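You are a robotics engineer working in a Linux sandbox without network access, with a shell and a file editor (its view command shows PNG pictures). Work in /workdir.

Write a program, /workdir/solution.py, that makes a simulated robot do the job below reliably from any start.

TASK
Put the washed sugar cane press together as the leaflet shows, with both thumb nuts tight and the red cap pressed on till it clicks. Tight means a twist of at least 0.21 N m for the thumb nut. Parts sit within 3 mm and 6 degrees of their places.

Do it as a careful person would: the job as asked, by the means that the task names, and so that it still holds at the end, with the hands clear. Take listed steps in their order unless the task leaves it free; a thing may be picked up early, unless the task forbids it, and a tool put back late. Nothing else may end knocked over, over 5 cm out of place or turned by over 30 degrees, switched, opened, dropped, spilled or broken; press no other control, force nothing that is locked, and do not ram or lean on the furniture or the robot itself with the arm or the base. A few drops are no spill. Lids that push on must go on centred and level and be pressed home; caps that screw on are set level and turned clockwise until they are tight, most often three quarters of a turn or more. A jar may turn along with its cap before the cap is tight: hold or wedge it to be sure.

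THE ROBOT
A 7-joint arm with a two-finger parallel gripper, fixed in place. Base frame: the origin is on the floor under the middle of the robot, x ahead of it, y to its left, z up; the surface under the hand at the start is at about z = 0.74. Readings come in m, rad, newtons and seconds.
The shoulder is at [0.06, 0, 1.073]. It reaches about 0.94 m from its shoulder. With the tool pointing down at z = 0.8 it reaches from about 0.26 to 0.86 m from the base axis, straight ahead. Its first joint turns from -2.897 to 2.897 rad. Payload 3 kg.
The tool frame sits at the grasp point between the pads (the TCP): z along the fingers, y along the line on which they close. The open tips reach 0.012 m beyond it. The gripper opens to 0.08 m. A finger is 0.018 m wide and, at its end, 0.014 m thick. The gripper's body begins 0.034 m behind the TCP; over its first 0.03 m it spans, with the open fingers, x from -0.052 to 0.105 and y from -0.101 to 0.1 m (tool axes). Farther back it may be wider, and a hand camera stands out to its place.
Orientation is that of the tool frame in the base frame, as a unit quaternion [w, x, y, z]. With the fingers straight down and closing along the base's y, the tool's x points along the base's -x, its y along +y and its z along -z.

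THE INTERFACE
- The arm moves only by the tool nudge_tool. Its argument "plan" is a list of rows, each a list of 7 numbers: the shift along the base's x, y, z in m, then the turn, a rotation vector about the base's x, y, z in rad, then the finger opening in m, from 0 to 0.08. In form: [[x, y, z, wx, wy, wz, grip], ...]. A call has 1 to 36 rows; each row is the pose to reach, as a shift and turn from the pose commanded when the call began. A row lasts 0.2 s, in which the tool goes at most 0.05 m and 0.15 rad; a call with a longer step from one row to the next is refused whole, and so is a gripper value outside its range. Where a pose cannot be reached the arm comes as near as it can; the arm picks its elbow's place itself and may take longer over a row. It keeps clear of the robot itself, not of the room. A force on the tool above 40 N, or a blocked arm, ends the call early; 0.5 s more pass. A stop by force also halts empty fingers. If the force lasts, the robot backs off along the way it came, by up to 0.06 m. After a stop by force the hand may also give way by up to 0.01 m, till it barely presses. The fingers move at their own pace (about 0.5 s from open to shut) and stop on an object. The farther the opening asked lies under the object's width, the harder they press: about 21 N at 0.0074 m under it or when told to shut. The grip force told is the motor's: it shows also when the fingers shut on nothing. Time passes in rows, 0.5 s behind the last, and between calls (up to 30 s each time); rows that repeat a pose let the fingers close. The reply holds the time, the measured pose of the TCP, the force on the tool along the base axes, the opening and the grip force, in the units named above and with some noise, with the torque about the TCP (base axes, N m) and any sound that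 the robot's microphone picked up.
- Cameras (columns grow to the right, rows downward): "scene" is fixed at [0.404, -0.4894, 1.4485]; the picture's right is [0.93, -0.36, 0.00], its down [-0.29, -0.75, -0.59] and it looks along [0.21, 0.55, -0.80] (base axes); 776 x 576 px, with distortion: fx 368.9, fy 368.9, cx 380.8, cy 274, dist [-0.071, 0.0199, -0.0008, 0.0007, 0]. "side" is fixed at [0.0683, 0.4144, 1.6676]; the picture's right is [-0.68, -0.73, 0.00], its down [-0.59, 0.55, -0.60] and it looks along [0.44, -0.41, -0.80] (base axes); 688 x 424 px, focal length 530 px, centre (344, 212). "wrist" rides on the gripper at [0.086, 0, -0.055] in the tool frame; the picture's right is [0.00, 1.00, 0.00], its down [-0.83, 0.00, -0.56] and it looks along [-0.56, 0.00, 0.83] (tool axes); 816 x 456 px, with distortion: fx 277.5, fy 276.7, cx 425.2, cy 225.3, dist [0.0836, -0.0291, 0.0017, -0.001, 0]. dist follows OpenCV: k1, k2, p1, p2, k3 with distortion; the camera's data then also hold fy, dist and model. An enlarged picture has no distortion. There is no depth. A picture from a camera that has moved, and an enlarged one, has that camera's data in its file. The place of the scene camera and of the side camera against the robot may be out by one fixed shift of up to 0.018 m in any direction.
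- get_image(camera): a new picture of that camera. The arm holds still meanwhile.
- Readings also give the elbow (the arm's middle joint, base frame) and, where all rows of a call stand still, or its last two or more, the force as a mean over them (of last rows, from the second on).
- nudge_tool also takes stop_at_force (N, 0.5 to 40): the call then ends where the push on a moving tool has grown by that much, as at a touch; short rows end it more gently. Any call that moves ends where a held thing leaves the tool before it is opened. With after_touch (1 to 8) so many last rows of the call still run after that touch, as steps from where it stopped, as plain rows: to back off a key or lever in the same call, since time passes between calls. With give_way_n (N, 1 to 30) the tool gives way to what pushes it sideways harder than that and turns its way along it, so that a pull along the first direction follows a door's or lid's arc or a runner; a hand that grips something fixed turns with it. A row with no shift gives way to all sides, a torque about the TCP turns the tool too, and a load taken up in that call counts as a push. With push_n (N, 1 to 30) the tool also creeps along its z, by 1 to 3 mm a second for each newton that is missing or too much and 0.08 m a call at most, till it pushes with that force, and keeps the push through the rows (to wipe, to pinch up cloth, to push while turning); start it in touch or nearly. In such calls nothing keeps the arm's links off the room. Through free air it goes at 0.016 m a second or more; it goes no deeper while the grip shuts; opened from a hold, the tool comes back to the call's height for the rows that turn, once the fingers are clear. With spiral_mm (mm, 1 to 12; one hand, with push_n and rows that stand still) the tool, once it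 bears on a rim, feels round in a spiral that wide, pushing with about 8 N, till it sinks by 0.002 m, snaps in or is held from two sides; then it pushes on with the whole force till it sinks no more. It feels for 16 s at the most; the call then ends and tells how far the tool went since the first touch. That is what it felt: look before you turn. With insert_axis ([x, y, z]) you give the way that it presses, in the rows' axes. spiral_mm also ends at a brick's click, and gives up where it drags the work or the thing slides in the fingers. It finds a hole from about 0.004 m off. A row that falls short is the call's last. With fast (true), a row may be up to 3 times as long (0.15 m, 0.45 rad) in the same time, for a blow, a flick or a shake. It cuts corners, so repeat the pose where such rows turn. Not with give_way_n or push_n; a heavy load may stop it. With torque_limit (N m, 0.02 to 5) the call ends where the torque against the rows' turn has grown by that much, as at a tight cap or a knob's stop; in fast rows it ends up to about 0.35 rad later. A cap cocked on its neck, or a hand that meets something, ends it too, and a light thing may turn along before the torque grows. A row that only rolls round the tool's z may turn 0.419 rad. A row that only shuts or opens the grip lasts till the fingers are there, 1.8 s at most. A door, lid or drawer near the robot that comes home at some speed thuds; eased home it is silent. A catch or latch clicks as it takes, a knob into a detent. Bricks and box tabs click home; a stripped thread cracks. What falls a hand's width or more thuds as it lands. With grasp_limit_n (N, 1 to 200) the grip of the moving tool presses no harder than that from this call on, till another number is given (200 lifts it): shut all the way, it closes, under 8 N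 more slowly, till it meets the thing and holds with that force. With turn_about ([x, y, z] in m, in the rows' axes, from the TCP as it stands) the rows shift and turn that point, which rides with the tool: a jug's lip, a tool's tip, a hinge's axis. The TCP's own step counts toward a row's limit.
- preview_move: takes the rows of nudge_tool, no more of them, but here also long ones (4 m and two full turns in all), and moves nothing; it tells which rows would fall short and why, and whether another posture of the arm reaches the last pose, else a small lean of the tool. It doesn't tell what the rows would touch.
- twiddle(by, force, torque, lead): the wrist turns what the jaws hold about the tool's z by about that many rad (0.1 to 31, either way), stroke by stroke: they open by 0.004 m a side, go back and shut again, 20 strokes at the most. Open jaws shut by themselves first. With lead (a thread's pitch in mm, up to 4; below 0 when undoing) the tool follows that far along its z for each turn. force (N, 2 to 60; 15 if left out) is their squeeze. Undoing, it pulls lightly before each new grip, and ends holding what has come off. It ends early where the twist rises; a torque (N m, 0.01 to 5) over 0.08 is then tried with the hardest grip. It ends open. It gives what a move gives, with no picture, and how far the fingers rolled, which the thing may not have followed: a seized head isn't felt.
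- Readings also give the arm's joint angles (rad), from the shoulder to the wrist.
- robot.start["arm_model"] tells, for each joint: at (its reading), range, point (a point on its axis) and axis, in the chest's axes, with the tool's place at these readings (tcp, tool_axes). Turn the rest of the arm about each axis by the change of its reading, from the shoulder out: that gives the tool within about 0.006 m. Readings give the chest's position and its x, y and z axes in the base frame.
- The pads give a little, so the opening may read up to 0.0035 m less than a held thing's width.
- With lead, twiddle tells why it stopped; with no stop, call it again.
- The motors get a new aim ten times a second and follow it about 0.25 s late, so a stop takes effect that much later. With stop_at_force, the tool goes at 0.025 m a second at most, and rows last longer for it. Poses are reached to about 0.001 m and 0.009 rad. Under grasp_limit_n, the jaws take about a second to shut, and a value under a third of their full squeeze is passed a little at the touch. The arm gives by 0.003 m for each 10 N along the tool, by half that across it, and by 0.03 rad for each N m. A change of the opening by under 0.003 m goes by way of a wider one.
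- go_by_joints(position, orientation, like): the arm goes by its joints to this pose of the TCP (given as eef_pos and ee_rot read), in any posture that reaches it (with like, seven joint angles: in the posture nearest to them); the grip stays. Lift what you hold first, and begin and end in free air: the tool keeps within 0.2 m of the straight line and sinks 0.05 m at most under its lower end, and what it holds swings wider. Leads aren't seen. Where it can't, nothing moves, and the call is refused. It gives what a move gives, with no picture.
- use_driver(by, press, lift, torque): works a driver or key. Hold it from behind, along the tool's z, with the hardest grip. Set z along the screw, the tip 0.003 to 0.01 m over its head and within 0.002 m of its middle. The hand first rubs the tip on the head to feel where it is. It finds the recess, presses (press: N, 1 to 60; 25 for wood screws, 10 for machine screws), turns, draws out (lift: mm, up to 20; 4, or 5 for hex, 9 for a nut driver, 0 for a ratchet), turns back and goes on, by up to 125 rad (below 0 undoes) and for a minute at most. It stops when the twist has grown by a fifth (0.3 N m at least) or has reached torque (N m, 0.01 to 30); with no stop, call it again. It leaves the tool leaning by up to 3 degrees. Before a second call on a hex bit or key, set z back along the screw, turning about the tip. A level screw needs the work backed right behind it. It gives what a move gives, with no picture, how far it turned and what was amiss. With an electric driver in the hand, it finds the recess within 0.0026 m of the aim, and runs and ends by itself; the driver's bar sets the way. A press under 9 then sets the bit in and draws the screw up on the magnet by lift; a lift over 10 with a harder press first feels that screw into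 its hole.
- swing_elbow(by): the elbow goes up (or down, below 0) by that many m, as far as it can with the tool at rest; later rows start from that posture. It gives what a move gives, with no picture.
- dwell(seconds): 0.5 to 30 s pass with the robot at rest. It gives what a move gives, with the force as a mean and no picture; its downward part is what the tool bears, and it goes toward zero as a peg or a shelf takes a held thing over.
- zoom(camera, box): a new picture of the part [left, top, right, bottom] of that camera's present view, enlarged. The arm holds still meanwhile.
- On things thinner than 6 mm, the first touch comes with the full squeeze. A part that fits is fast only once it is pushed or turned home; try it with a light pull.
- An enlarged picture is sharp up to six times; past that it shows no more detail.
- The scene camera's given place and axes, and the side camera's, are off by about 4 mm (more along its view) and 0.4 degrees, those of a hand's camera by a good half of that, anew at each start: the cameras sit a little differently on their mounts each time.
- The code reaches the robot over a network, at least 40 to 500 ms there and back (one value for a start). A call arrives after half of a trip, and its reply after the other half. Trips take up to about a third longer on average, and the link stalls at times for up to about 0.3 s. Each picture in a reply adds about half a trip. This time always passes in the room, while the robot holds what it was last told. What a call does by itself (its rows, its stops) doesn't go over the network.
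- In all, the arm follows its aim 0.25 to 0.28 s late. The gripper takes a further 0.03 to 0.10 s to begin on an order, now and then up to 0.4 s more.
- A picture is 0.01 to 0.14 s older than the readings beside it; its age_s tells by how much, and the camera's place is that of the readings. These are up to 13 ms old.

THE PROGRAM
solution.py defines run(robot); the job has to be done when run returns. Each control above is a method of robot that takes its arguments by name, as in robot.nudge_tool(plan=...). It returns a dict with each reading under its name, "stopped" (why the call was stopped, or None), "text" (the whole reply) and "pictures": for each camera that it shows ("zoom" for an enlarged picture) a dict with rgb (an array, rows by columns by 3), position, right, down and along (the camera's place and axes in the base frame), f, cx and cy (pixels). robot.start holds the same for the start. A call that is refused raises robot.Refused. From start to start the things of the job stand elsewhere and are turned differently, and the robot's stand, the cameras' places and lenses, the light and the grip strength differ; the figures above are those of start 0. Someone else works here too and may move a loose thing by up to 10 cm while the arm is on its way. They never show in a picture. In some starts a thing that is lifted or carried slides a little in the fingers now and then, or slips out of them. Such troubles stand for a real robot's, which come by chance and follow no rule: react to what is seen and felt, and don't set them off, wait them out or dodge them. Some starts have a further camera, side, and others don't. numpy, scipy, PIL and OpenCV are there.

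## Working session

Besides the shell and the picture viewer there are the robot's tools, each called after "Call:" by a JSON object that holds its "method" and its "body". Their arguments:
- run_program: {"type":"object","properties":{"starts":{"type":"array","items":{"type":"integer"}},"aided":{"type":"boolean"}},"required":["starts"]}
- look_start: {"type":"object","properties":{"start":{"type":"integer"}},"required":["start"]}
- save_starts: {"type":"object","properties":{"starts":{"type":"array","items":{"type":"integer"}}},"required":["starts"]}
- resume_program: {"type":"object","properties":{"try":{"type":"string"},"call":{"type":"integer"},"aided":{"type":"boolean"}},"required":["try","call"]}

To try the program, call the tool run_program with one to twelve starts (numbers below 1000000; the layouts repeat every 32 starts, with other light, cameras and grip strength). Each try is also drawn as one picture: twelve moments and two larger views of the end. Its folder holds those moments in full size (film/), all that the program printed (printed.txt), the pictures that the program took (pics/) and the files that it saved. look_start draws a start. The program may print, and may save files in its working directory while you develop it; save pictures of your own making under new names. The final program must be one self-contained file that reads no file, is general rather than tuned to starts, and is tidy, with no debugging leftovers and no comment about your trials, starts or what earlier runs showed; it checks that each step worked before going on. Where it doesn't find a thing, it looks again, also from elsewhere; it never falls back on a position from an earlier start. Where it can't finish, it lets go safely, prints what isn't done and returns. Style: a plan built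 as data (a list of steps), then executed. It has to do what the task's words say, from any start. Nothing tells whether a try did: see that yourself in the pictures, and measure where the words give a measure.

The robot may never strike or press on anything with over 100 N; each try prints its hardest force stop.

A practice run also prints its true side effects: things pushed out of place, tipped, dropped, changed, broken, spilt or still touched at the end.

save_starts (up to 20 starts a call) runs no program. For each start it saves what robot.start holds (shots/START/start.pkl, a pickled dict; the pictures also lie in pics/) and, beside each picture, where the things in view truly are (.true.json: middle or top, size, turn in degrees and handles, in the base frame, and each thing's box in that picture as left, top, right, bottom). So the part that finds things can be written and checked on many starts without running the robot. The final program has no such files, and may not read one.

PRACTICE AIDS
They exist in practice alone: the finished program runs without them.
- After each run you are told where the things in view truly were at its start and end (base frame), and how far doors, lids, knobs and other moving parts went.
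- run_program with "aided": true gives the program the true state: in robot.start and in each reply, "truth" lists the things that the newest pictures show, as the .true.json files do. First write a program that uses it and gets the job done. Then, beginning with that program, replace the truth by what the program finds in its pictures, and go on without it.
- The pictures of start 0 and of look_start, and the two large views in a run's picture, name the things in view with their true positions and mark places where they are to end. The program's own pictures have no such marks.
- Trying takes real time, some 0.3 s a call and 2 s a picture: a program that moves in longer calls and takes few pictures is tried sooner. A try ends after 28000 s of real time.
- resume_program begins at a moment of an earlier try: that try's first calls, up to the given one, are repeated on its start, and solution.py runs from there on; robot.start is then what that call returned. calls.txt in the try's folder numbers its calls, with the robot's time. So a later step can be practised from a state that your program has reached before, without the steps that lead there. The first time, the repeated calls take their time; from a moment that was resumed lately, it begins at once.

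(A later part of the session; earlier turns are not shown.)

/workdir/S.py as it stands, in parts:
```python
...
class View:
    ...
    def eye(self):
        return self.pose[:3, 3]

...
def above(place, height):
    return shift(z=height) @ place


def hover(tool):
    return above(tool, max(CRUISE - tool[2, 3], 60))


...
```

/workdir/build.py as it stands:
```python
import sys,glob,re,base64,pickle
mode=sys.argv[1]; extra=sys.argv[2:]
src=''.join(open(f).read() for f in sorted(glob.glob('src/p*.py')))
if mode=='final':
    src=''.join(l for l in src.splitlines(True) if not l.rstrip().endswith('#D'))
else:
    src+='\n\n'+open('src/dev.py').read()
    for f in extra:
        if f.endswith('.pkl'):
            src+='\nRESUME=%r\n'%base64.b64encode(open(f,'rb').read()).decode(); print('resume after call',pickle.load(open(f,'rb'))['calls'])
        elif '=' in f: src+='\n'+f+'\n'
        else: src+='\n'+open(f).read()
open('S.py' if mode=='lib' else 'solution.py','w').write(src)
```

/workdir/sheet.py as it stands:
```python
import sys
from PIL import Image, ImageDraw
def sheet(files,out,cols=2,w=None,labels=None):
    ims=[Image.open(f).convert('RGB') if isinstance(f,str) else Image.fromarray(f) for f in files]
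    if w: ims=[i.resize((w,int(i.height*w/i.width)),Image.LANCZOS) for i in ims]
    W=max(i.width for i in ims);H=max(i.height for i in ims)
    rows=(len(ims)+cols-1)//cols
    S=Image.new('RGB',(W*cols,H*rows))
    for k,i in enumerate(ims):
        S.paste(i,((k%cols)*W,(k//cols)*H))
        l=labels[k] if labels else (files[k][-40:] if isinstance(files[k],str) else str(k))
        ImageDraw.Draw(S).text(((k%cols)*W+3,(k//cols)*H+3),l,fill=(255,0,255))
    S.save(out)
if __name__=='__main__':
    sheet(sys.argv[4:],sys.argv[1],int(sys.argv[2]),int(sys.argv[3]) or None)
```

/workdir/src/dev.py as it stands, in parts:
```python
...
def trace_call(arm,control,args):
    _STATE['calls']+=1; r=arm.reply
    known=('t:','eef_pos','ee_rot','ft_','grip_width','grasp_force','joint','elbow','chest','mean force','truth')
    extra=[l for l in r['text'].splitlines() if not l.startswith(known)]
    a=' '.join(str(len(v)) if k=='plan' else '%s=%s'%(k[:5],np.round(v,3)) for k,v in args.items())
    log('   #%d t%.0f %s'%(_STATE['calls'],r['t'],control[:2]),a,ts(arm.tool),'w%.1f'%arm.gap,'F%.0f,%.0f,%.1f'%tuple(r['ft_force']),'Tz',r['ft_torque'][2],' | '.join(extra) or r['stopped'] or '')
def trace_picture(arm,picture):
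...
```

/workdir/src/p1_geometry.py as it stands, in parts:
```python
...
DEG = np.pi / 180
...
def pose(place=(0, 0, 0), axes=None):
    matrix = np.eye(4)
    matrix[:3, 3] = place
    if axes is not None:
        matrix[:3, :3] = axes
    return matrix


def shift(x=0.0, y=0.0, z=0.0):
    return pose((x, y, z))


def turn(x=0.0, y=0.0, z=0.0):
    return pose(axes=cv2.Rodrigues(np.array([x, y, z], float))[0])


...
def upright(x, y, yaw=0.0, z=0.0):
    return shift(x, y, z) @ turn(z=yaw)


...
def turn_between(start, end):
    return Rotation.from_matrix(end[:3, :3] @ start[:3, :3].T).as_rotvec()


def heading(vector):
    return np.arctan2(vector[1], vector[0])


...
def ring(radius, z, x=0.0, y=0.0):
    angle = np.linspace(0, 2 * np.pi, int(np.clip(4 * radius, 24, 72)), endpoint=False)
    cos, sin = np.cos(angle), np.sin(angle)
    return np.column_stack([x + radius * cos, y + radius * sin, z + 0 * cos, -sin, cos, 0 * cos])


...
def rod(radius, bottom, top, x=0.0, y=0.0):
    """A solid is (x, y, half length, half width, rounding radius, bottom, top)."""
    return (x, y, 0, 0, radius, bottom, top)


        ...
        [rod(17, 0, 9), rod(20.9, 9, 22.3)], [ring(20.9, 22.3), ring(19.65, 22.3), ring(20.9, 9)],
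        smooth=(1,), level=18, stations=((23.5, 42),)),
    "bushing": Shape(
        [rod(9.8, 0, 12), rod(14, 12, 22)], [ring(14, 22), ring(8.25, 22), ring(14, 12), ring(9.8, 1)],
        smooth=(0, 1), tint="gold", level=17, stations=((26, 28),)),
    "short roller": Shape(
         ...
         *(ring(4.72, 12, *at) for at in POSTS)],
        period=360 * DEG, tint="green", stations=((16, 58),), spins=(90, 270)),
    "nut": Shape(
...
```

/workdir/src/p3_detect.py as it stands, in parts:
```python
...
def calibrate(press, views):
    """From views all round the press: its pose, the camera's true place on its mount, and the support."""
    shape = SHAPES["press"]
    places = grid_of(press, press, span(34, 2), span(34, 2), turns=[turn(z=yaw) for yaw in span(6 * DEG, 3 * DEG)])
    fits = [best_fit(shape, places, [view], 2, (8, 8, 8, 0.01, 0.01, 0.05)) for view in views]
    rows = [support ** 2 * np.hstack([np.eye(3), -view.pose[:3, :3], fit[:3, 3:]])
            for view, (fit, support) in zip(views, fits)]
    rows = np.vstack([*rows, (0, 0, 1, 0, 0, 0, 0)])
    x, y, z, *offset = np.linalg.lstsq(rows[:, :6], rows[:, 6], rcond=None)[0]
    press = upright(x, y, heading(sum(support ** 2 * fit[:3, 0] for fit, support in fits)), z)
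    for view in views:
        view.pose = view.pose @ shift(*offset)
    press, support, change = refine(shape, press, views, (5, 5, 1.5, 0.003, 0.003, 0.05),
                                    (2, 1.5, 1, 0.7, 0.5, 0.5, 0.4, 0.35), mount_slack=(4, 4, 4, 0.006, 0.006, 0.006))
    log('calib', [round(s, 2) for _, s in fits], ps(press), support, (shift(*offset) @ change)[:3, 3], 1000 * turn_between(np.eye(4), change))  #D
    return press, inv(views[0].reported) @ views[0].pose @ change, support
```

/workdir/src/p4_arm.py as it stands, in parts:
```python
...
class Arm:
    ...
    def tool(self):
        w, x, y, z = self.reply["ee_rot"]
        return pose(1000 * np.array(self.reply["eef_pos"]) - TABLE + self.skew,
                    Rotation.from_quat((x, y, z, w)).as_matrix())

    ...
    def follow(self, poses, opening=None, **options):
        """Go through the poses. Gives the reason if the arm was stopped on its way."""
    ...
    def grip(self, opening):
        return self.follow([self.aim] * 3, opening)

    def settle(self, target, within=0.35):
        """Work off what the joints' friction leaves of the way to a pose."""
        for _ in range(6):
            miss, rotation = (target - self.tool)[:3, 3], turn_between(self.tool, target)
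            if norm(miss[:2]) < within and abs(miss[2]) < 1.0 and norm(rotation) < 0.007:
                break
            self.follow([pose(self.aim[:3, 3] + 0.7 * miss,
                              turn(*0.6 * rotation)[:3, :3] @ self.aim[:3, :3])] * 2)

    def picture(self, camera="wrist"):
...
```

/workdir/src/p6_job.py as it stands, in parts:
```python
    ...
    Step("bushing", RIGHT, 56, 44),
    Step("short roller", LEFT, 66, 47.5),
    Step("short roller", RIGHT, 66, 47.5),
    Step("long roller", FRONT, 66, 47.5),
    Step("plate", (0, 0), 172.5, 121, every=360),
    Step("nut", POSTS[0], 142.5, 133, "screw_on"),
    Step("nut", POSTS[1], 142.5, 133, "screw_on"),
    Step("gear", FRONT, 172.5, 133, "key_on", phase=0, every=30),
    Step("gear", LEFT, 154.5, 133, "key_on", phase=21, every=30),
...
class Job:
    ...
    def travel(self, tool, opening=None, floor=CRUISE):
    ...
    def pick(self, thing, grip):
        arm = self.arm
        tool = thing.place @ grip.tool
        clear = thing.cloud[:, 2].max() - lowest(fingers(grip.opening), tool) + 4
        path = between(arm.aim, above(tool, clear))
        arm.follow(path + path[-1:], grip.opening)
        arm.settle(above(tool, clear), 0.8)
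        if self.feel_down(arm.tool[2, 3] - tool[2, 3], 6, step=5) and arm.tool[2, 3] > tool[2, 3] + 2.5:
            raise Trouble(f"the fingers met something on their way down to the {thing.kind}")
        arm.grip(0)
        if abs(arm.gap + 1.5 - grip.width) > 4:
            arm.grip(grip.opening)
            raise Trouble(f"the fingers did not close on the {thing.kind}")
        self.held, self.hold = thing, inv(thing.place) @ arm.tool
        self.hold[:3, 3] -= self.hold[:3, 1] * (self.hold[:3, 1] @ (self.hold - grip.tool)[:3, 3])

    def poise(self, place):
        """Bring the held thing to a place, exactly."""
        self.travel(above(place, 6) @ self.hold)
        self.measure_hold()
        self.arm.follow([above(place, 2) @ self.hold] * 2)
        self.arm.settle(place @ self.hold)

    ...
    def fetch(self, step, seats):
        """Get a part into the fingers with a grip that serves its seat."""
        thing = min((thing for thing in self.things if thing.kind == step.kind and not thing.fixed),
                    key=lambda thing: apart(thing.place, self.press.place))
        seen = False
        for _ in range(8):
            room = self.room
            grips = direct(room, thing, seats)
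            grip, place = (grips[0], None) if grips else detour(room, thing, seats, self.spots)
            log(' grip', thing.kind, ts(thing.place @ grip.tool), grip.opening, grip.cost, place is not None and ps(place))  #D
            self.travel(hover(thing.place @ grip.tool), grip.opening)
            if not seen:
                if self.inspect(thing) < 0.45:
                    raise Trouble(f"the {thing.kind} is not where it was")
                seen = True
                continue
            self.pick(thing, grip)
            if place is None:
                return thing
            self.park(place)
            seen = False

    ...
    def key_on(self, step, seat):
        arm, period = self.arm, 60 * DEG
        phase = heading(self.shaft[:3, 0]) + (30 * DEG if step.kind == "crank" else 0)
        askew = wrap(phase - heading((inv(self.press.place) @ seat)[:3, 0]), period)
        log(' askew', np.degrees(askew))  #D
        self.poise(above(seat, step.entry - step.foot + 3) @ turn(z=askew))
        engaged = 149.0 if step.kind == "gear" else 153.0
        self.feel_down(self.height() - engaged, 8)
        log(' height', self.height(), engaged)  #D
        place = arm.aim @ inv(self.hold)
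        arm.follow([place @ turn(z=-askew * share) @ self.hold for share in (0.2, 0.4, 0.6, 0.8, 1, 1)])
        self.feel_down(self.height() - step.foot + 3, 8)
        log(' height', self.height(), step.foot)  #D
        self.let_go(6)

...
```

Call:
{"method": "run_program", "body": {"starts": [7]}}

```text
start 7: the program crashed; ended at 382 s after 196 calls; force stops 0; side effects: none; picture: runs/011_start7/film.png
truly, at the start (base frame, m): juice strainer middle [0.681, 0.191, 0.751], turned -177.0 degrees; bronze bushing middle [0.458, 0.499, 0.751], turned -42.0 degrees; bronze bushing middle [0.646, 0.453, 0.751], turned 176.0 degrees; bronze bushing middle [0.444, 0.401, 0.751], turned 7.0 degrees; short roller middle [0.262, 0.781, 0.793], turned 48.0 degrees; short roller middle [0.315, 0.726, 0.793], turned 82.0 degrees; long roller middle [0.345, 0.644, 0.802], turned -18.0 degrees; top plate middle [0.097, 0.675, 0.746], turned 134.0 degrees; gear middle [0.562, 0.117, 0.747], turned -143.0 degrees; gear middle [0.536, 0.235, 0.747], turned -108.0 degrees; gear middle [0.39, 0.17, 0.747], turned -64.0 degrees; crank middle [-0.009, 0.626, 0.771], turned -144.0 degrees; thumb nut middle [0.343, 0.27, 0.746], turned 80.0 degrees; thumb nut middle [0.202, 0.438, 0.746], turned 90.0 degrees; crank cap middle [0.246, 0.402, 0.748], turned -112.0 degrees
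truly, at the end (base frame, m): juice strainer middle [0.29, 0.474, 0.792], turned 173.0 degrees; bronze bushing middle [0.328, 0.512, 0.793], turned -170.0 degrees; bronze bushing middle [0.377, 0.51, 0.793], turned -95.0 degrees; bronze bushing middle [0.326, 0.56, 0.793], turned -4.0 degrees; short roller middle [0.377, 0.51, 0.839], turned -5.0 degrees; short roller middle [0.326, 0.56, 0.839], turned 122.0 degrees; long roller middle [0.328, 0.512, 0.848], turned -97.0 degrees; top plate middle [0.339, 0.523, 0.867], turned -45.0 degrees; gear middle [0.562, 0.117, 0.747], turned -143.0 degrees; gear middle [0.536, 0.235, 0.747], turned -108.0 degrees; gear middle [0.39, 0.17, 0.747], turned -64.0 degrees; crank middle [-0.009, 0.626, 0.771], turned -144.0 degrees; thumb nut middle [0.343, 0.27, 0.746], turned 80.0 degrees; thumb nut middle [0.202, 0.438, 0.746], turned 90.0 degrees; crank cap middle [0.246, 0.402, 0.748], turned -112.0 degrees; leaflet middle [0.53, 0.74, 0.873], turned -42.0 degrees
Traceback (most recent call last):
  File "solution.py", line 1240, in run
    job.do(step)
    ~~~~~~^^^^^^
  File "solution.py", line 1226, in do
    thing = self.fetch(step, seats)
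  File "solution.py", line 1144, in fetch
    grip, place = (grips[0], None) if grips else detour(room, thing, seats, self.spots)
    ^^^^^^^^^^^
TypeError: cannot unpack non-iterable NoneType object
```

```bash
cd /workdir && cut -c1-210 runs/011_start7/log.txt | sed -n 1,140p
```

```text
press 0.8600000143051147 (341.0 522.0 0.0 yaw 42.0 tilt 0.0)
   #1 t4 nu 12 (285.0 517.2 290.8 roll -84.6 lean 4.1,0.2) w80.0 F-1,0,-0.2 Tz -0.03 
   skew [0.18, 0.41, 0.08]
   #3 t8 nu 10 (326.8 502.7 165.1 roll -80.5 lean 0.0,-0.1) w80.0 F0,0,0.4 Tz 0.01 
   #5 t12 nu 18 (324.4 509.3 166.5 roll 9.1 lean -0.1,0.1) w80.0 F0,0,0.3 Tz 0.01 
   skew [-0.26, 0.12, 0.44]
   #7 t16 nu 13 (325.9 498.6 303.0 roll 54.8 lean -9.8,6.8) w80.0 F1,-0,0.3 Tz -0.03 
   skew [-0.17, 0.32, 0.37]
   #9 t20 nu 13 (317.9 505.4 167.5 roll 98.6 lean 0.0,0.0) w80.0 F-0,0,-0.6 Tz -0.03 
   #11 t25 nu 18 (321.0 500.7 166.1 roll 189.0 lean -0.3,0.2) w80.0 F-1,-0,0.1 Tz -0.03 
calib [np.float64(0.79), np.float64(0.74), np.float64(0.72), np.float64(0.74), np.float64(0.81), np.float64(0.73)] (339.5 522.7 -1.1 yaw 44.8 tilt 0.2) 0.75 [-1.63, -1.85, -0.04] [1.69, -1.53, -3.03]
   #13 t34 nu 29 (477.9 230.7 288.9 roll 62.1 lean -5.5,11.3) w80.0 F0,-0,0.2 Tz -0.03 
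   #14 t37 nu 10 (520.0 151.3 315.8 roll 26.4 lean -7.0,14.3) w80.0 F-0,-1,0.2 Tz 0.0 
   #16 t41 nu 14 (336.1 334.9 317.3 roll -5.7 lean 1.5,15.9) w80.0 F0,1,0.2 Tz -0.01 
   #18 t45 nu 14 (155.5 520.6 316.6 roll -34.7 lean 8.9,13.3) w80.0 F0,0,-0.2 Tz 0.01 
   #20 t49 nu 14 (-27.8 707.4 317.5 roll -52.3 lean 12.6,10.1) w80.0 F-0,-0,-0.2 Tz 0.02 
   skew [0.08, 0.18, 0.34]
   #22 t52 nu 9 (29.5 762.1 288.2 roll -47.4 lean -5.7,-5.7) w80.0 F-0,1,-0.6 Tz 0.0 
   #24 t56 nu 15 (303.3 669.2 317.7 roll -25.4 lean 6.9,14.5) w80.0 F1,-0,0.8 Tz -0.01 
   skew [0.08, 0.55, 0.05]
   #26 t60 nu 14 (485.8 484.8 317.0 roll -3.9 lean 1.0,16.1) w80.0 F1,-0,0.0 Tz -0.01 
   skew [0.08, 0.11, 0.52]
   #28 t64 nu 14 (669.5 301.8 315.3 roll 18.4 lean -5.1,15.2) w80.0 F0,0,-0.4 Tz 0.02 
   skew [-0.06, 0.22, 0.21]
  found press (339.5 522.7 -1.1 yaw 44.8 tilt 0.2)
  found carton (889.6 439.9 -0.4 yaw 46.6 tilt 0.2)
  found leaflet (473.7 665.3 -0.4 yaw 48.1 tilt 60.2)
  found holder (148.7 755.8 -0.7 yaw 44.9 tilt 0.2)
  found plate (96.9 674.9 -1.1 yaw -135.6 tilt 0.2)
  found crank (28.5 653.1 -1.2 yaw -145.4 tilt 0.2)
  found gear (534.8 233.8 -1.7 yaw 41.5 tilt 0.2)
  found gear (561.2 116.3 -2.0 yaw 37.3 tilt 0.2)
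  found gear (389.5 169.3 -2.1 yaw 56.2 tilt 0.2)
  found cap (245.1 401.8 -1.6 yaw 44.8 tilt 0.2)
  found bushing (443.4 400.8 -1.3 yaw 44.8 tilt 0.2)
  found bushing (645.5 452.1 -0.8 yaw 44.8 tilt 0.2)
  found bushing (457.1 498.9 -1.0 yaw 44.8 tilt 0.2)
  found nut (343.2 270.0 -1.9 yaw 44.8 tilt 0.2)
  found nut (202.5 438.0 -1.6 yaw 44.8 tilt 0.2)
  found strainer (679.5 188.3 -1.6 yaw 44.8 tilt 0.2)
  found short roller (262.8 779.7 -0.4 yaw 44.8 tilt 0.2)
  found short roller (315.1 724.7 -0.5 yaw 44.8 tilt 0.2)
  found long roller (345.6 642.7 -0.7 yaw 44.8 tilt 0.2)
STEP 0 strainer (-70.0, 0.0) after call 29 real 77
 grip strainer (679.5 188.2 21.9 roll 47.9 lean 0.1,-0.1) 60 1.04 False
   #30 t90 nu 12 (682.4 189.3 147.6 roll 47.9 lean -0.0,-0.3) w60.2 F0,-1,-1.6 Tz 0.0 
  fit1 inspect 0.98 d [1.21, 1.52, 0.0] rot [-0.0, -0.0, -0.0] (680.7 189.8 -1.6 yaw 44.8 tilt 0.2)
 grip strainer (680.7 189.7 21.9 roll 47.8 lean 0.1,-0.1) 60 1.04 False
   #32 t93 nu 6 (682.6 190.1 147.6 roll 47.9 lean -0.0,-0.3) w60.2 F-1,0,0.1 Tz -0.01 
   #33 t94 nu 5 (680.5 189.1 37.8 roll 47.9 lean -0.0,-0.3) w60.2 F1,-1,1.0 Tz 0.0 
   #34 t96 nu 2 (680.5 188.9 36.6 roll 47.9 lean -0.0,-0.3) w60.2 F0,0,-0.1 Tz 0.03 
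   #35 t97 nu 2 (680.8 189.9 37.0 roll 47.9 lean 0.3,0.2) w60.2 F0,-1,1.1 Tz -0.03 
   #36 t98 nu 4 stop_=6 (681.2 190.7 21.1 roll 47.9 lean 0.3,0.2) w60.2 F0,0,0.3 Tz 0.0 
   #37 t100 nu 3 (681.2 190.8 21.2 roll 47.9 lean 0.3,0.2) w40.8 F-1,-0,-0.2 Tz 0.0 
   #38 t105 nu 21 (288.6 476.1 81.9 roll -9.2 lean 0.3,-0.0) w40.8 F0,0,0.2 Tz 0.02 
  fit2 hold 0.94 d [-0.8, -0.11, 0.95] rot [-0.1, -0.5, -0.0] 
   #40 t107 nu 2 (288.2 474.4 79.3 roll -9.4 lean 0.2,0.3) w40.8 F0,-0,-0.5 Tz -0.01 
   #41 t108 nu 2 (289.6 474.0 76.9 roll -9.2 lean 0.2,0.3) w40.8 F-0,0,0.8 Tz 0.0 
   #42 t109 nu 2 (290.6 473.9 76.4 roll -9.1 lean 0.7,0.3) w40.8 F-0,-1,-0.4 Tz 0.03 
   #43 t110 nu 2 (290.6 473.9 76.5 roll -9.1 lean 0.1,0.3) w40.8 F0,-1,-0.3 Tz 0.03 
   #44 t112 nu 2 (289.7 474.0 75.8 roll -9.2 lean 0.6,0.4) w40.8 F-1,1,0.1 Tz 0.02 
   #45 t115 nu 11 stop_=8 (290.3 473.6 63.4 roll -9.0 lean 0.5,0.2) w40.8 F-0,1,4.4 Tz -0.03 
 height 41.02 42
   #46 t116 nu 2 (290.2 473.6 63.4 roll -9.0 lean 0.5,0.2) w50.2 F-0,0,0.2 Tz 0.01 
   #47 t118 nu 3 (290.3 473.3 95.4 roll -9.0 lean 0.5,0.2) w50.2 F0,-1,-0.6 Tz -0.06 
   skew [0.5, 0.18, 0.07]
  fit3 check 0.99 d [-0.87, -0.53, -1.02] rot [-0.0, 0.1, 0.0] 
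STEP 1 bushing (-16.1, 0.0) after call 48 real 100
 grip bushing (457.0 498.9 25.0 roll 163.3 lean 0.0,-0.2) 46 2.69 False
   #49 t125 nu 29 (456.3 498.4 145.0 roll 163.4 lean 0.2,-0.1) w45.8 F0,-1,-0.3 Tz 0.01 
   skew [-0.25, 0.04, 0.2]
  fit4 inspect 0.90 d [0.77, -0.04, 0.0] rot [-0.0, -0.0, -0.0] (457.9 498.9 -1.0 yaw 44.8 tilt 0.2)
 grip bushing (457.8 498.8 25.0 roll 163.4 lean 0.0,-0.2) 46 2.56 False
   #51 t128 nu 6 (458.1 497.8 145.1 roll 163.6 lean 0.2,-0.1) w45.8 F-1,-1,-1.1 Tz -0.01 
   #52 t130 nu 5 (459.9 498.2 37.1 roll 163.7 lean 0.2,-0.1) w45.8 F-0,0,-1.0 Tz -0.03 
   #53 t131 nu 2 (457.4 498.2 36.8 roll 163.5 lean 0.2,-0.1) w45.8 F1,1,-0.2 Tz -0.02 
   #54 t132 nu 3 stop_=6 (457.3 499.2 24.7 roll 163.4 lean 0.2,-0.1) w45.8 F1,0,-0.8 Tz 0.01 
   #55 t134 nu 3 (456.8 499.1 24.6 roll 163.3 lean 0.2,-0.1) w26.5 F-0,-1,0.5 Tz 0.01 
   #56 t140 nu 26 (328.0 511.8 89.1 roll 22.2 lean -0.1,-0.3) w26.5 F0,-0,-0.4 Tz -0.07 
   skew [-0.05, 0.35, 0.46]
  fit5 hold 0.87 d [0.84, -0.15, 0.26] rot [-0.1, 0.3, 0.0] 
   #58 t142 nu 2 (328.2 513.0 86.2 roll 22.3 lean -0.0,-0.7) w26.5 F0,0,-0.9 Tz 0.02 
   #59 t143 nu 2 (327.7 513.0 84.6 roll 22.3 lean -0.0,-0.7) w26.5 F0,0,-0.2 Tz 0.01 
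   #60 t144 nu 2 (327.6 512.9 83.2 roll 22.3 lean -0.0,-0.7) w26.5 F0,-0,-0.6 Tz 0.0 
   #61 t145 nu 2 (328.4 511.8 83.3 roll 22.4 lean -0.0,-0.7) w26.5 F-0,0,0.2 Tz 0.01 
   #62 t147 nu 2 (327.3 512.0 84.3 roll 22.6 lean -0.2,-0.4) w26.5 F-0,0,-0.3 Tz 0.01 
   #63 t148 nu 2 (327.6 512.8 84.0 roll 22.6 lean -0.2,-0.4) w26.5 F-0,0,-0.8 Tz -0.03 
   #64 t149 nu 2 (327.9 512.9 83.9 roll 22.3 lean -0.0,-0.7) w26.5 F-0,-1,-1.1 Tz 0.0 
   #65 t152 nu 13 stop_=8 (327.6 512.0 68.4 roll 22.3 lean -0.0,-0.7) w26.1 F0,-2,-0.5 Tz 0.01 stopped in row 12: the force on the tool changed by as much as was asked; the commanded pose now lies on the row's 
 height 43.71 44
   #66 t154 nu 2 (328.1 513.0 68.0 roll 22.3 lean -0.0,-0.7) w35.5 F-0,0,0.3 Tz -0.01 
   #67 t155 nu 3 (328.0 512.9 103.6 roll 22.3 lean -0.0,-0.7) w35.5 F-1,-0,0.0 Tz 0.01 
   skew [0.03, 0.24, 0.48]
  fit6 check 0.96 d [0.15, 0.09, -2.27] rot [0.2, 0.2, -0.0] 
STEP 2 bushing (16.3, 36.0) after call 68 real 122
 grip bushing (443.3 400.7 24.7 roll 78.5 lean 0.1,-0.2) 46 1.69 False
   #69 t159 nu 11 (442.7 404.4 146.2 roll 78.1 lean 0.0,-0.1) w46.4 F0,1,-1.0 Tz -0.03 
   skew [0.13, 0.04, 0.4]
  fit7 inspect 0.89 d [0.45, -0.01, 0.0] rot [-0.0, -0.0, -0.0] (443.8 400.8 -1.3 yaw 44.8 tilt 0.2)
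 grip bushing (443.8 400.7 24.7 roll 78.6 lean 0.1,-0.2) 46 1.67 False
   #71 t162 nu 6 (442.7 404.1 147.3 roll 78.2 lean 0.0,-0.1) w46.4 F1,1,-0.7 Tz -0.01 
   #72 t163 nu 5 (442.6 403.5 37.8 roll 78.2 lean 0.0,-0.1) w46.4 F0,-0,0.8 Tz 0.0 
   #73 t165 nu 2 (444.1 400.9 35.9 roll 78.5 lean 0.0,-0.1) w46.4 F-0,-1,0.1 Tz 0.02 
   #74 t166 nu 3 stop_=6 (444.6 400.7 24.3 roll 78.7 lean 0.0,-0.1) w46.4 F-1,0,0.2 Tz -0.02 
   #75 t168 nu 3 (444.7 400.4 24.2 roll 78.6 lean 0.0,-0.1) w26.7 F-0,1,0.4 Tz 0.02 
   #76 t171 nu 14 (328.1 558.0 88.9 roll 50.6 lean -0.0,-0.2) w26.7 F1,0,-0.7 Tz 0.0 
  fit8 hold 0.81 d [1.15, -0.11, 0.11] rot [-0.1, 0.6, 0.0] 
   #78 t173 nu 2 (327.5 559.2 85.5 roll 50.0 lean 0.5,-0.6) w26.7 F-1,0,-0.8 Tz 0.01 
   #79 t174 nu 2 (325.6 559.9 84.8 roll 50.3 lean 0.5,-0.5) w26.7 F0,1,-0.2 Tz -0.01 
   #80 t175 nu 2 (325.5 559.9 83.3 roll 50.3 lean 0.5,-0.5) w26.7 F-0,-0,0.1 Tz 0.03 
   #81 t177 nu 2 (325.5 559.9 83.4 roll 50.3 lean 0.5,-0.5) w26.7 F1,-0,-0.2 Tz 0.02 
   #82 t178 nu 2 (324.0 558.4 83.6 roll 49.7 lean 0.0,-0.7) w26.7 F0,-1,-0.7 Tz -0.02 
   #83 t179 nu 2 (325.8 560.0 84.2 roll 50.3 lean 0.5,-0.5) w26.7 F0,-0,-0.4 Tz -0.02 
   #84 t180 nu 2 (325.8 560.0 84.2 roll 49.8 lean 0.5,-0.6) w26.7 F1,-1,-0.8 Tz 0.0 
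   #85 t182 nu 14 stop_=8 (325.7 559.3 78.2 roll 49.8 lean 0.5,-0.6) w26.7 F-1,-1,0.0 Tz 0.01 stopped in row 7: the force on the tool changed by as much as was asked; the commanded pose now lies on the row's li
 height 53.59 44
   #86 t185 nu 3 push_=10 spira=3 (325.4 559.4 68.2 roll 49.9 lean 0.2,-0.1) w26.7 F-0,1,0.0 Tz 0.02 the tool went since the first touch: [-0.0006, 0.0, -0.0096] | stopped in row 3: it sank and bears again, or 
 height 43.59 44
   #87 t186 nu 2 (325.4 559.4 68.2 roll 49.9 lean 0.2,-0.1) w35.9 F0,0,0.0 Tz 0.01 
   #88 t188 nu 3 (325.1 558.7 103.8 roll 49.9 lean 0.2,-0.1) w35.9 F-1,0,0.5 Tz 0.02 
   skew [-0.1, 0.44, 0.2]
  fit9 check 0.96 d [0.13, 0.19, -2.51] rot [-0.2, 0.3, 0.0] 
STEP 3 bushing (16.3, -36.0) after call 89 real 144
 grip bushing (645.5 452.0 25.2 roll 27.1 lean 0.1,-0.2) 46 1.04 False
   #90 t193 nu 16 (644.8 452.0 146.2 roll 27.2 lean 0.0,-0.0) w45.8 F-1,-0,0.5 Tz -0.02 
   skew [0.35, 0.09, 0.0]
  fit10 inspect 0.89 d [0.75, 0.06, 0.0] rot [-0.0, -0.0, -0.0] (646.3 452.2 -0.8 yaw 44.8 tilt 0.2)
 grip bushing (646.2 452.1 25.2 roll 27.2 lean 0.1,-0.2) 46 1.04 False
   #92 t195 nu 6 (645.8 451.6 145.9 roll 27.3 lean 0.0,-0.0) w45.8 F-1,-0,0.4 Tz 0.02 
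   #93 t197 nu 5 (645.2 452.4 39.0 roll 27.2 lean 0.0,-0.0) w45.8 F1,-0,0.0 Tz -0.02 
   #94 t198 nu 2 (646.7 451.2 36.9 roll 27.4 lean 0.0,-0.0) w45.8 F-0,0,0.5 Tz 0.0 
   #95 t199 nu 2 (646.0 451.7 37.4 roll 27.0 lean 0.3,-0.3) w45.8 F0,1,-0.6 Tz -0.01 
   #96 t201 nu 3 stop_=6 (646.1 451.8 24.2 roll 27.0 lean 0.2,-0.2) w45.8 F1,-1,-0.4 Tz -0.01 
   #97 t202 nu 3 (646.0 451.8 24.1 roll 27.0 lean 0.2,-0.2) w26.2 F0,0,0.7 Tz 0.04 
   #98 t207 nu 19 (376.2 506.7 90.3 roll 96.3 lean 0.1,-0.1) w26.2 F0,-0,-0.8 Tz 0.03 
   skew [-0.31, 0.25, 0.17]
  fit11 hold 0.84 d [1.04, -0.19, 0.63] rot [-0.0, 0.7, -0.0] 
   #100 t209 nu 2 (375.2 506.8 86.1 roll 96.3 lean 0.6,0.1) w26.2 F-0,1,-0.5 Tz -0.02 
   #101 t210 nu 2 (374.8 508.8 84.3 roll 96.2 lean 0.6,-0.4) w26.2 F0,0,0.0 Tz 0.01 
   #102 t211 nu 2 (375.8 508.4 84.0 roll 96.7 lean 1.0,-0.0) w26.2 F0,-0,-0.8 Tz 0.02 
```

```bash
cd /workdir && cut -c1-260 runs/011_start7/log.txt | sed -n '141,$p' | grep -v -E "nu 2 \(|skew"; grep -m1 "stopped in row 12" runs/011_start7/log.txt | cut -c100-;  grep -m1 "first touch" runs/011_start7/log.txt | cut -c100-
```

```text
   #103 t213 nu 14 stop_=8 (376.8 509.1 78.6 roll 96.7 lean 1.0,-0.0) w26.5 F-0,-1,0.3 Tz -0.01 stopped in row 6: the force on the tool changed by as much as was asked; the commanded pose now lies on the row's line, as far along as the tool got
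 height 54.13 44
   #104 t216 nu 3 push_=10 spira=3 (376.2 507.9 68.2 roll 96.5 lean 0.2,0.1) w26.5 F-0,0,0.1 Tz -0.04 the tool went since the first touch: [-0.0005, -0.0012, -0.0104] | stopped in row 3: it sank and bears again, or is held from two sides; the commanded pose is
 height 43.74 44
   #106 t219 nu 3 (376.2 508.5 104.3 roll 96.5 lean 0.2,0.1) w36.1 F0,0,0.5 Tz -0.01 
  fit12 check 0.99 d [-0.63, 1.5, -3.54] rot [0.9, 0.9, 0.0] 
STEP 4 short roller (16.3, 36.0) after call 107 real 165
 grip short roller (315.0 724.4 98.5 roll 4.2 lean -0.0,-0.2) 29 1.08 False
   #108 t224 nu 17 (314.2 725.2 155.8 roll 4.4 lean 0.0,-0.4) w29.1 F0,0,-0.3 Tz 0.03 
  fit13 inspect 0.75 d [-0.62, -1.13, 0.0] rot [-0.0, -0.0, -0.0] (314.5 723.6 -0.5 yaw 44.8 tilt 0.2)
 grip short roller (314.3 723.3 98.5 roll 4.2 lean -0.0,-0.2) 29 1.09 False
   #110 t226 nu 6 (315.0 723.7 156.8 roll 4.5 lean 0.0,-0.4) w29.1 F-0,-0,-0.4 Tz 0.04 
   #111 t228 nu 3 (315.1 723.9 122.3 roll 4.5 lean 0.0,-0.4) w29.1 F0,-1,-0.4 Tz 0.0 
   #113 t231 nu 5 stop_=6 (313.5 723.5 98.8 roll 3.9 lean 0.0,-0.4) w29.1 F1,0,0.8 Tz 0.01 
   #114 t232 nu 3 (313.8 723.4 98.9 roll 3.9 lean -0.1,-0.3) w12.7 F1,0,0.0 Tz 0.01 
   #115 t236 nu 13 (324.9 560.7 174.2 roll 50.0 lean 0.0,-0.7) w12.6 F0,0,-4.0 Tz -0.01 
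  fit14 hold 0.83 d [-0.31, -0.32, 0.79] rot [0.1, 0.1, -0.0] 
   #121 t246 nu 18 stop_=8 (326.2 557.6 145.0 roll 50.0 lean -0.0,-0.2) w12.6 F0,-0,1.8 Tz 0.04 
 height 45.81 47.5
   #123 t249 nu 3 (325.3 557.3 175.9 roll 50.0 lean 0.2,-0.1) w22.5 F0,-0,-0.3 Tz 0.01 
  fit15 check 0.81 d [-0.3, -0.48, -1.42] rot [0.9, -0.3, 0.0] 
STEP 5 short roller (16.3, -36.0) after call 124 real 183
 grip short roller (262.6 779.4 98.6 roll 9.4 lean 1.6,-10.1) 29 1.72 (417.6 600.3 0.0 yaw 40.0 tilt 0.0)
   #125 t254 nu 13 (261.9 779.8 158.7 roll 9.6 lean 1.5,-10.4) w29.4 F-0,-1,0.0 Tz 0.0 
  fit16 inspect 0.65 d [-0.92, 0.16, 0.0] rot [-0.0, -0.0, -0.0] (261.9 779.9 -0.4 yaw 44.8 tilt 0.2)
 grip short roller (261.7 779.5 98.6 roll 9.3 lean 1.6,-10.1) 29 1.72 (417.6 600.3 0.0 yaw 40.0 tilt 0.0)
   #127 t256 nu 6 (260.9 780.1 158.9 roll 9.5 lean 1.5,-10.4) w29.4 F0,0,0.4 Tz 0.02 
   #128 t258 nu 3 (261.1 780.4 122.3 roll 9.5 lean 1.5,-10.4) w29.4 F-0,0,-0.6 Tz 0.01 
   #132 t264 nu 6 stop_=6 (262.4 779.4 98.5 roll 9.5 lean 1.5,-9.9) w29.4 F-0,-0,-0.2 Tz -0.01 
   #133 t265 nu 3 (262.7 779.5 99.3 roll 9.6 lean 1.6,-9.9) w10.8 F-0,0,2.0 Tz 0.01 
   #134 t269 nu 14 (417.3 601.7 110.5 roll 21.1 lean 3.5,-9.5) w10.8 F0,-1,-3.7 Tz 0.0 
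  fit17 hold 0.77 d [-0.47, 0.07, 1.34] rot [-0.1, -0.2, 0.0] 
   #143 t280 nu 11 stop_=3 (417.0 600.0 99.3 roll 20.8 lean 3.4,-9.1) w10.8 F1,0,-2.0 Tz -0.02 stopped in row 10: the force on the tool changed by as much as was asked; the commanded pose now lies on the row's line, as far along as the tool got
   #145 t283 nu 3 (418.0 600.4 133.5 roll 20.9 lean 3.4,-9.1) w23.9 F1,-0,0.6 Tz -0.01 
 grip short roller (417.6 600.3 99.0 roll 100.8 lean 0.0,0.0) 29 1.04 False
   #146 t288 nu 18 (417.9 600.1 158.2 roll 100.9 lean 0.4,-0.2) w28.8 F-1,1,0.3 Tz 0.03 
  fit18 inspect 0.73 d [0.38, -0.36, 0.0] rot [0.0, 0.0, 0.0] (417.9 599.9 0.0 yaw 40.0 tilt 0.0)
 grip short roller (417.9 599.9 99.0 roll 100.8 lean 0.0,0.0) 29 1.04 False
   #148 t290 nu 6 (419.0 599.6 158.3 roll 101.0 lean 0.4,-0.2) w28.8 F-0,0,0.4 Tz 0.03 
   #149 t292 nu 3 (418.4 599.9 121.5 roll 100.9 lean 0.4,-0.1) w28.8 F-0,0,0.4 Tz 0.04 
   #155 t299 nu 5 stop_=6 (417.4 599.6 99.6 roll 100.9 lean 0.3,-0.0) w28.8 F-1,-1,0.3 Tz 0.01 
   #156 t301 nu 3 (417.4 599.7 99.9 roll 100.9 lean 0.3,-0.0) w12.2 F-0,0,0.3 Tz 0.0 
   #157 t304 nu 13 (375.3 508.8 172.7 roll 46.9 lean 0.1,-0.6) w12.2 F-0,0,-2.9 Tz 0.0 
  fit19 hold 0.80 d [-0.11, -0.06, 1.36] rot [-0.1, -0.2, -0.0] 
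   #161 t312 nu 18 stop_=8 (377.2 509.1 145.8 roll 47.1 lean 0.1,-0.1) w12.2 F-2,0,2.1 Tz 0.0 
 height 45.63 47.5
   #163 t315 nu 3 (377.3 508.2 178.2 roll 47.1 lean -0.3,-0.3) w21.0 F0,0,0.2 Tz -0.02 
  fit20 check 0.78 d [0.44, -0.79, -1.1] rot [0.3, -0.1, 0.0] 
STEP 6 long roller (-16.1, 0.0) after call 164 real 225
 grip long roller (345.4 642.4 101.3 roll 148.8 lean -0.0,-0.2) 29 1.39 False
   #165 t321 nu 21 (345.1 642.1 160.4 roll 148.9 lean 0.3,-0.2) w29.3 F0,-0,0.4 Tz 0.0 
  fit21 inspect 0.70 d [0.03, 0.4, 0.0] rot [-0.0, -0.0, -0.0] (345.6 643.1 -0.7 yaw 44.8 tilt 0.2)
 grip long roller (345.4 642.8 101.3 roll 148.8 lean -0.0,-0.2) 29 1.38 False
   #167 t324 nu 6 (345.5 643.1 160.4 roll 148.9 lean 0.3,-0.2) w29.3 F0,0,0.6 Tz -0.01 
   #170 t328 nu 8 stop_=6 (344.3 644.3 98.8 roll 148.7 lean -0.2,-0.3) w29.3 F0,0,-0.2 Tz -0.01 
   #171 t330 nu 3 (344.3 644.2 99.1 roll 148.7 lean -0.2,-0.3) w12.2 F-1,-0,0.3 Tz 0.03 
   #172 t335 nu 19 (330.8 512.2 172.9 roll 73.3 lean -0.1,-0.0) w12.2 F-0,0,-4.0 Tz 0.01 
  fit22 hold 0.74 d [-0.63, -0.17, 0.88] rot [-0.0, -0.5, -0.0] 
   #176 t342 nu 17 stop_=8 (326.4 510.2 145.2 roll 72.5 lean -0.8,-0.2) w12.2 F3,0,0.2 Tz -0.02 
 height 45.66 47.5
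   #178 t345 nu 3 (328.7 508.9 178.7 roll 72.8 lean -0.3,-0.1) w21.2 F-1,1,0.3 Tz 0.02 
  fit23 check 0.80 d [-0.24, -0.22, -1.15] rot [0.3, 0.1, 0.0] 
STEP 7 plate (0, 0) after call 179 real 243
 grip plate (96.9 674.9 14.9 roll 47.5 lean -0.1,-0.2) 66 3.39 False
   #180 t350 nu 14 (97.8 676.0 145.5 roll 47.7 lean -0.0,-0.4) w66.3 F-0,-1,0.3 Tz -0.02 
  fit24 inspect 0.94 d [0.11, -0.17, 0.0] rot [0.0, -0.0, -0.2] (97.0 674.8 -1.1 yaw -135.8 tilt 0.2)
 grip plate (97.0 674.7 14.9 roll 47.3 lean -0.1,-0.2) 66 3.39 False
   #182 t352 nu 6 (98.0 676.0 144.3 roll 47.7 lean -0.0,-0.5) w66.3 F0,-1,0.2 Tz 0.01 
   #183 t354 nu 5 (99.4 673.2 27.5 roll 47.8 lean 0.0,-0.3) w66.3 F1,0,0.2 Tz 0.03 
   #185 t356 nu 3 stop_=6 (96.4 675.2 14.0 roll 47.7 lean 0.0,-0.3) w66.3 F0,-0,0.4 Tz -0.01 
   #186 t358 nu 3 (96.5 675.0 14.3 roll 47.5 lean 0.1,-0.4) w57.8 F-1,-1,0.0 Tz -0.03 
   #187 t364 nu 26 (321.8 534.1 210.4 roll -94.4 lean -0.2,0.1) w57.8 F0,-1,-3.5 Tz -0.02 
   #188 t366 nu 5 (340.1 522.7 196.5 roll -106.4 lean -0.2,0.1) w57.8 F-0,0,-4.3 Tz 0.0 
  fit25 hold 0.89 d [-0.02, -0.2, 0.99] rot [0.0, -0.1, -0.3] 
   #192 t377 nu 36 stop_=8 (339.7 521.6 136.9 roll -106.9 lean -0.1,-0.2) w57.8 F0,1,-3.7 Tz 0.01 
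   #193 t379 nu 4 stop_=8 (339.7 521.7 136.8 roll -106.9 lean -0.1,-0.2) w57.8 F-0,-0,-2.2 Tz 0.03 stopped in row 4: the force on the tool changed by as much as was asked; the commanded pose now lies on the row's line, as far along as the tool got
 height 121.58 121
   #195 t382 nu 3 (338.2 520.9 171.9 roll -107.0 lean -0.1,-0.2) w67.1 F0,-0,0.6 Tz -0.05 
  fit26 check 0.86 d [-0.1, -0.24, -1.29] rot [-0.3, 0.2, 0.1] 
STEP 8 nut (0.0, 88.0) after call 196 real 273
ped in row 12: the force on the tool changed by as much as was asked; the commanded pose now lies on the row's line, as far along as the tool got
2 the tool went since the first touch: [-0.0006, 0.0, -0.0096] | stopped in row 3: it sank and bears again, or is held from two sides; the commanded pose is now the measured one
```

View /workdir/runs/011_start7/film.png

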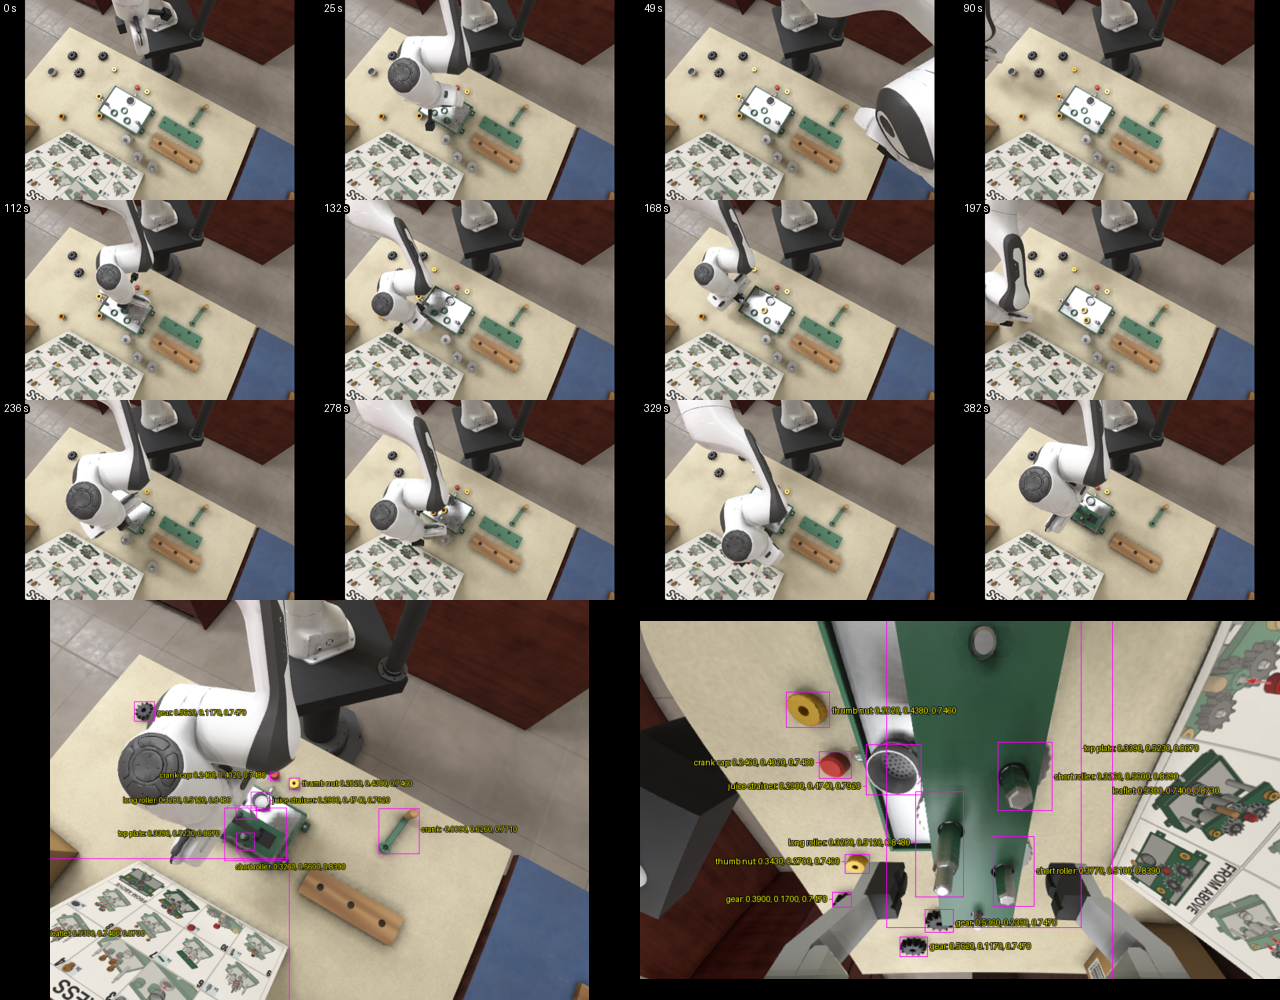

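```bash
cd /workdir && python3 sheet.py tmp/a.png 4 380 runs/011_start7/fit0{02,04,05,06,13,14,15,16,17,22,25,26}.jpg
```

```text
(no output)
```

View /workdir/tmp/a.png

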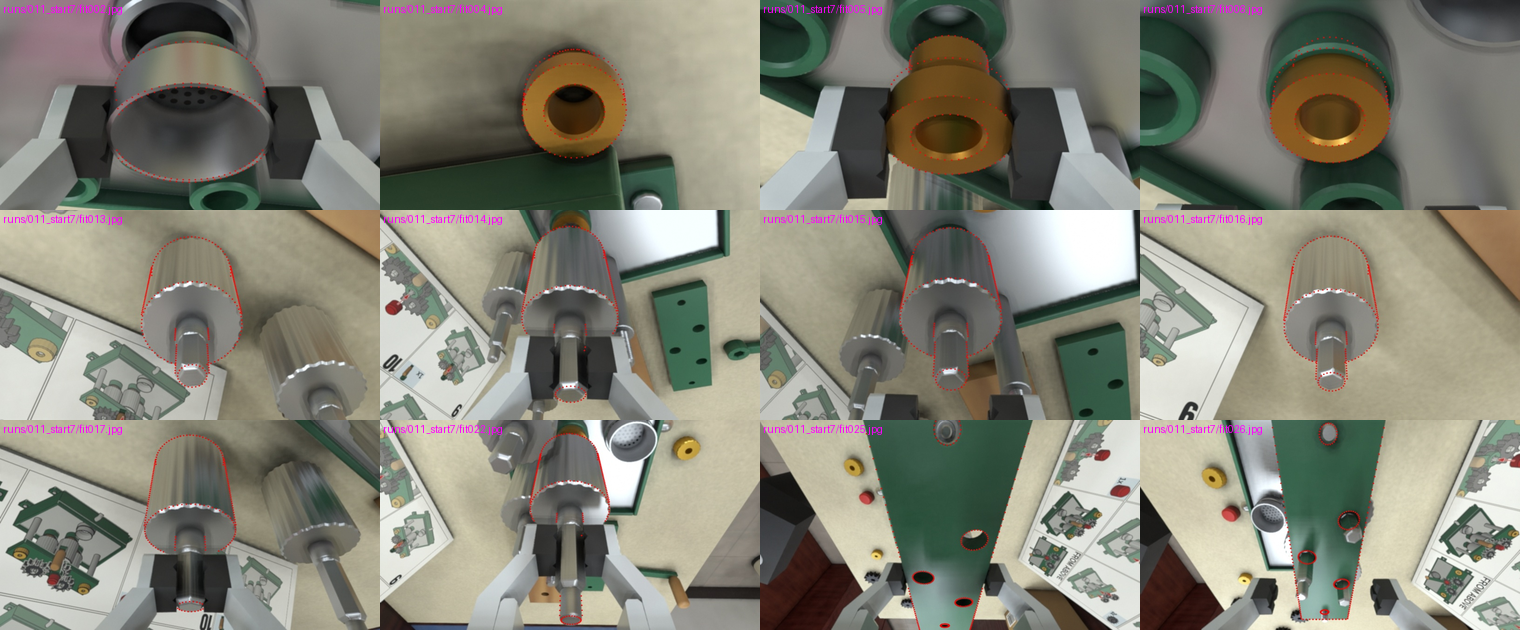

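```bash
cd /workdir && python3 - <<'E'
def rep(f,*pairs):
    s=open(f).read()
    for a,b in zip(pairs[::2],pairs[1::2]):
        assert a in s,(f,a); s=s.replace(a,b)
    open(f,'w').write(s)
open('rep.py','w').write('''def rep(f,*pairs):
    s=open(f).read()
    for a,b in zip(pairs[::2],pairs[1::2]):
        assert a in s,(f,a); s=s.replace(a,b)
    open(f,'w').write(s)
''')
rep('src/p1_geometry.py',"[rod(9.8, 0, 12), rod(14, 12, 22)], [ring(14, 22), ring(8.25, 22), ring(14, 12), ring(9.8, 1)]","[rod(9.8, 0, 14), rod(14, 14, 22)], [ring(14, 22), ring(8.25, 22), ring(14, 14), ring(9.8, 1)]",
"stations=((26, 28),)","stations=((27.5, 28),)","stations=((23.5, 42),)","stations=((24.5, 42),)","stations=((16, 58),)","stations=((17, 58),)")
rep('src/p3_detect.py','''    rows = [support ** 2 * np.hstack([np.eye(3), -view.pose[:3, :3], fit[:3, 3:]])
            for view, (fit, support) in zip(views, fits)]
    rows = np.vstack([*rows, (0, 0, 1, 0, 0, 0, 0)])
    x, y, z, *offset = np.linalg.lstsq(rows[:, :6], rows[:, 6], rcond=None)[0]
    press = upright(x, y, heading(sum(support ** 2 * fit[:3, 0] for fit, support in fits)), z)
''','''    rows = np.vstack([support ** 2 * np.hstack([np.eye(3, 2), -view.pose[:3, :3], fit[:3, 3:]])
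                      for view, (fit, support) in zip(views, fits)])
    x, y, *offset = np.linalg.lstsq(rows[:, :5], rows[:, 5], rcond=None)[0]
    press = upright(x, y, heading(sum(support ** 2 * fit[:3, 0] for fit, support in fits)))
''',"(5, 5, 1.5, 0.003, 0.003, 0.05)","(5, 5, 0, 0, 0, 0.05)","[round(s, 2) for _, s in fits]","np.array([s for _, s in fits])")
rep('src/p4_arm.py','''    def settle(self, target, within=0.35):
        """Work off what the joints' friction leaves of the way to a pose."""
        for _ in range(6):
            miss, rotation = (target - self.tool)[:3, 3], turn_between(self.tool, target)
            if norm(miss[:2]) < within and abs(miss[2]) < 1.0 and norm(rotation) < 0.007:
                break
            self.follow([pose(self.aim[:3, 3] + 0.7 * miss,
                              turn(*0.6 * rotation)[:3, :3] @ self.aim[:3, :3])] * 2)
''','''    def settle(self, target, within, point=np.eye(4)):
        """Work off the sideways miss that the joints' friction leaves, for a point that rides with the tool."""
        for _ in range(4):
            miss = ((target - self.tool) @ point)[:2, 3]
            if norm(miss) < within:
                break
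            self.follow([shift(*0.8 * miss) @ self.aim] * 2)
''')
rep('src/p6_job.py','51, 42)','51, 41)','56, 44)','56, 42)','66, 47.5)','64, 46)','172.5, 121,','171, 121,','FRONT, 172.5','FRONT, 171','154.5','153','z=47.5','z=46',
"self.arm.settle(place @ self.hold)","self.arm.settle(place @ self.hold, 0.5, inv(self.hold))",
"arm.settle(above(tool, clear), 0.8)","arm.settle(tool, 1.0)",
"self.arm.follow([above(place, 2) @ self.hold] * 2)","self.arm.follow([place @ self.hold] * 2)",
'''            self.travel(hover(thing.place @ grip.tool), grip.opening)
''','''            tool = hover(thing.place @ grip.tool)
            if norm((tool - self.arm.aim)[:3, 3]) > 4 or norm(turn_between(tool, self.arm.aim)) > 4 * DEG:
                self.travel(tool, grip.opening)
''',"engaged = 149.0","engaged = 148.5")
rep('src/dev.py',"' | '.join(extra) or r['stopped'] or '')","(' | '.join(extra) or r['stopped'] or '').split('; the commanded')[0].replace('the force on the tool changed by as much as was asked','force'))")
E
python3 build.py dev
```

```text
(no output)
```

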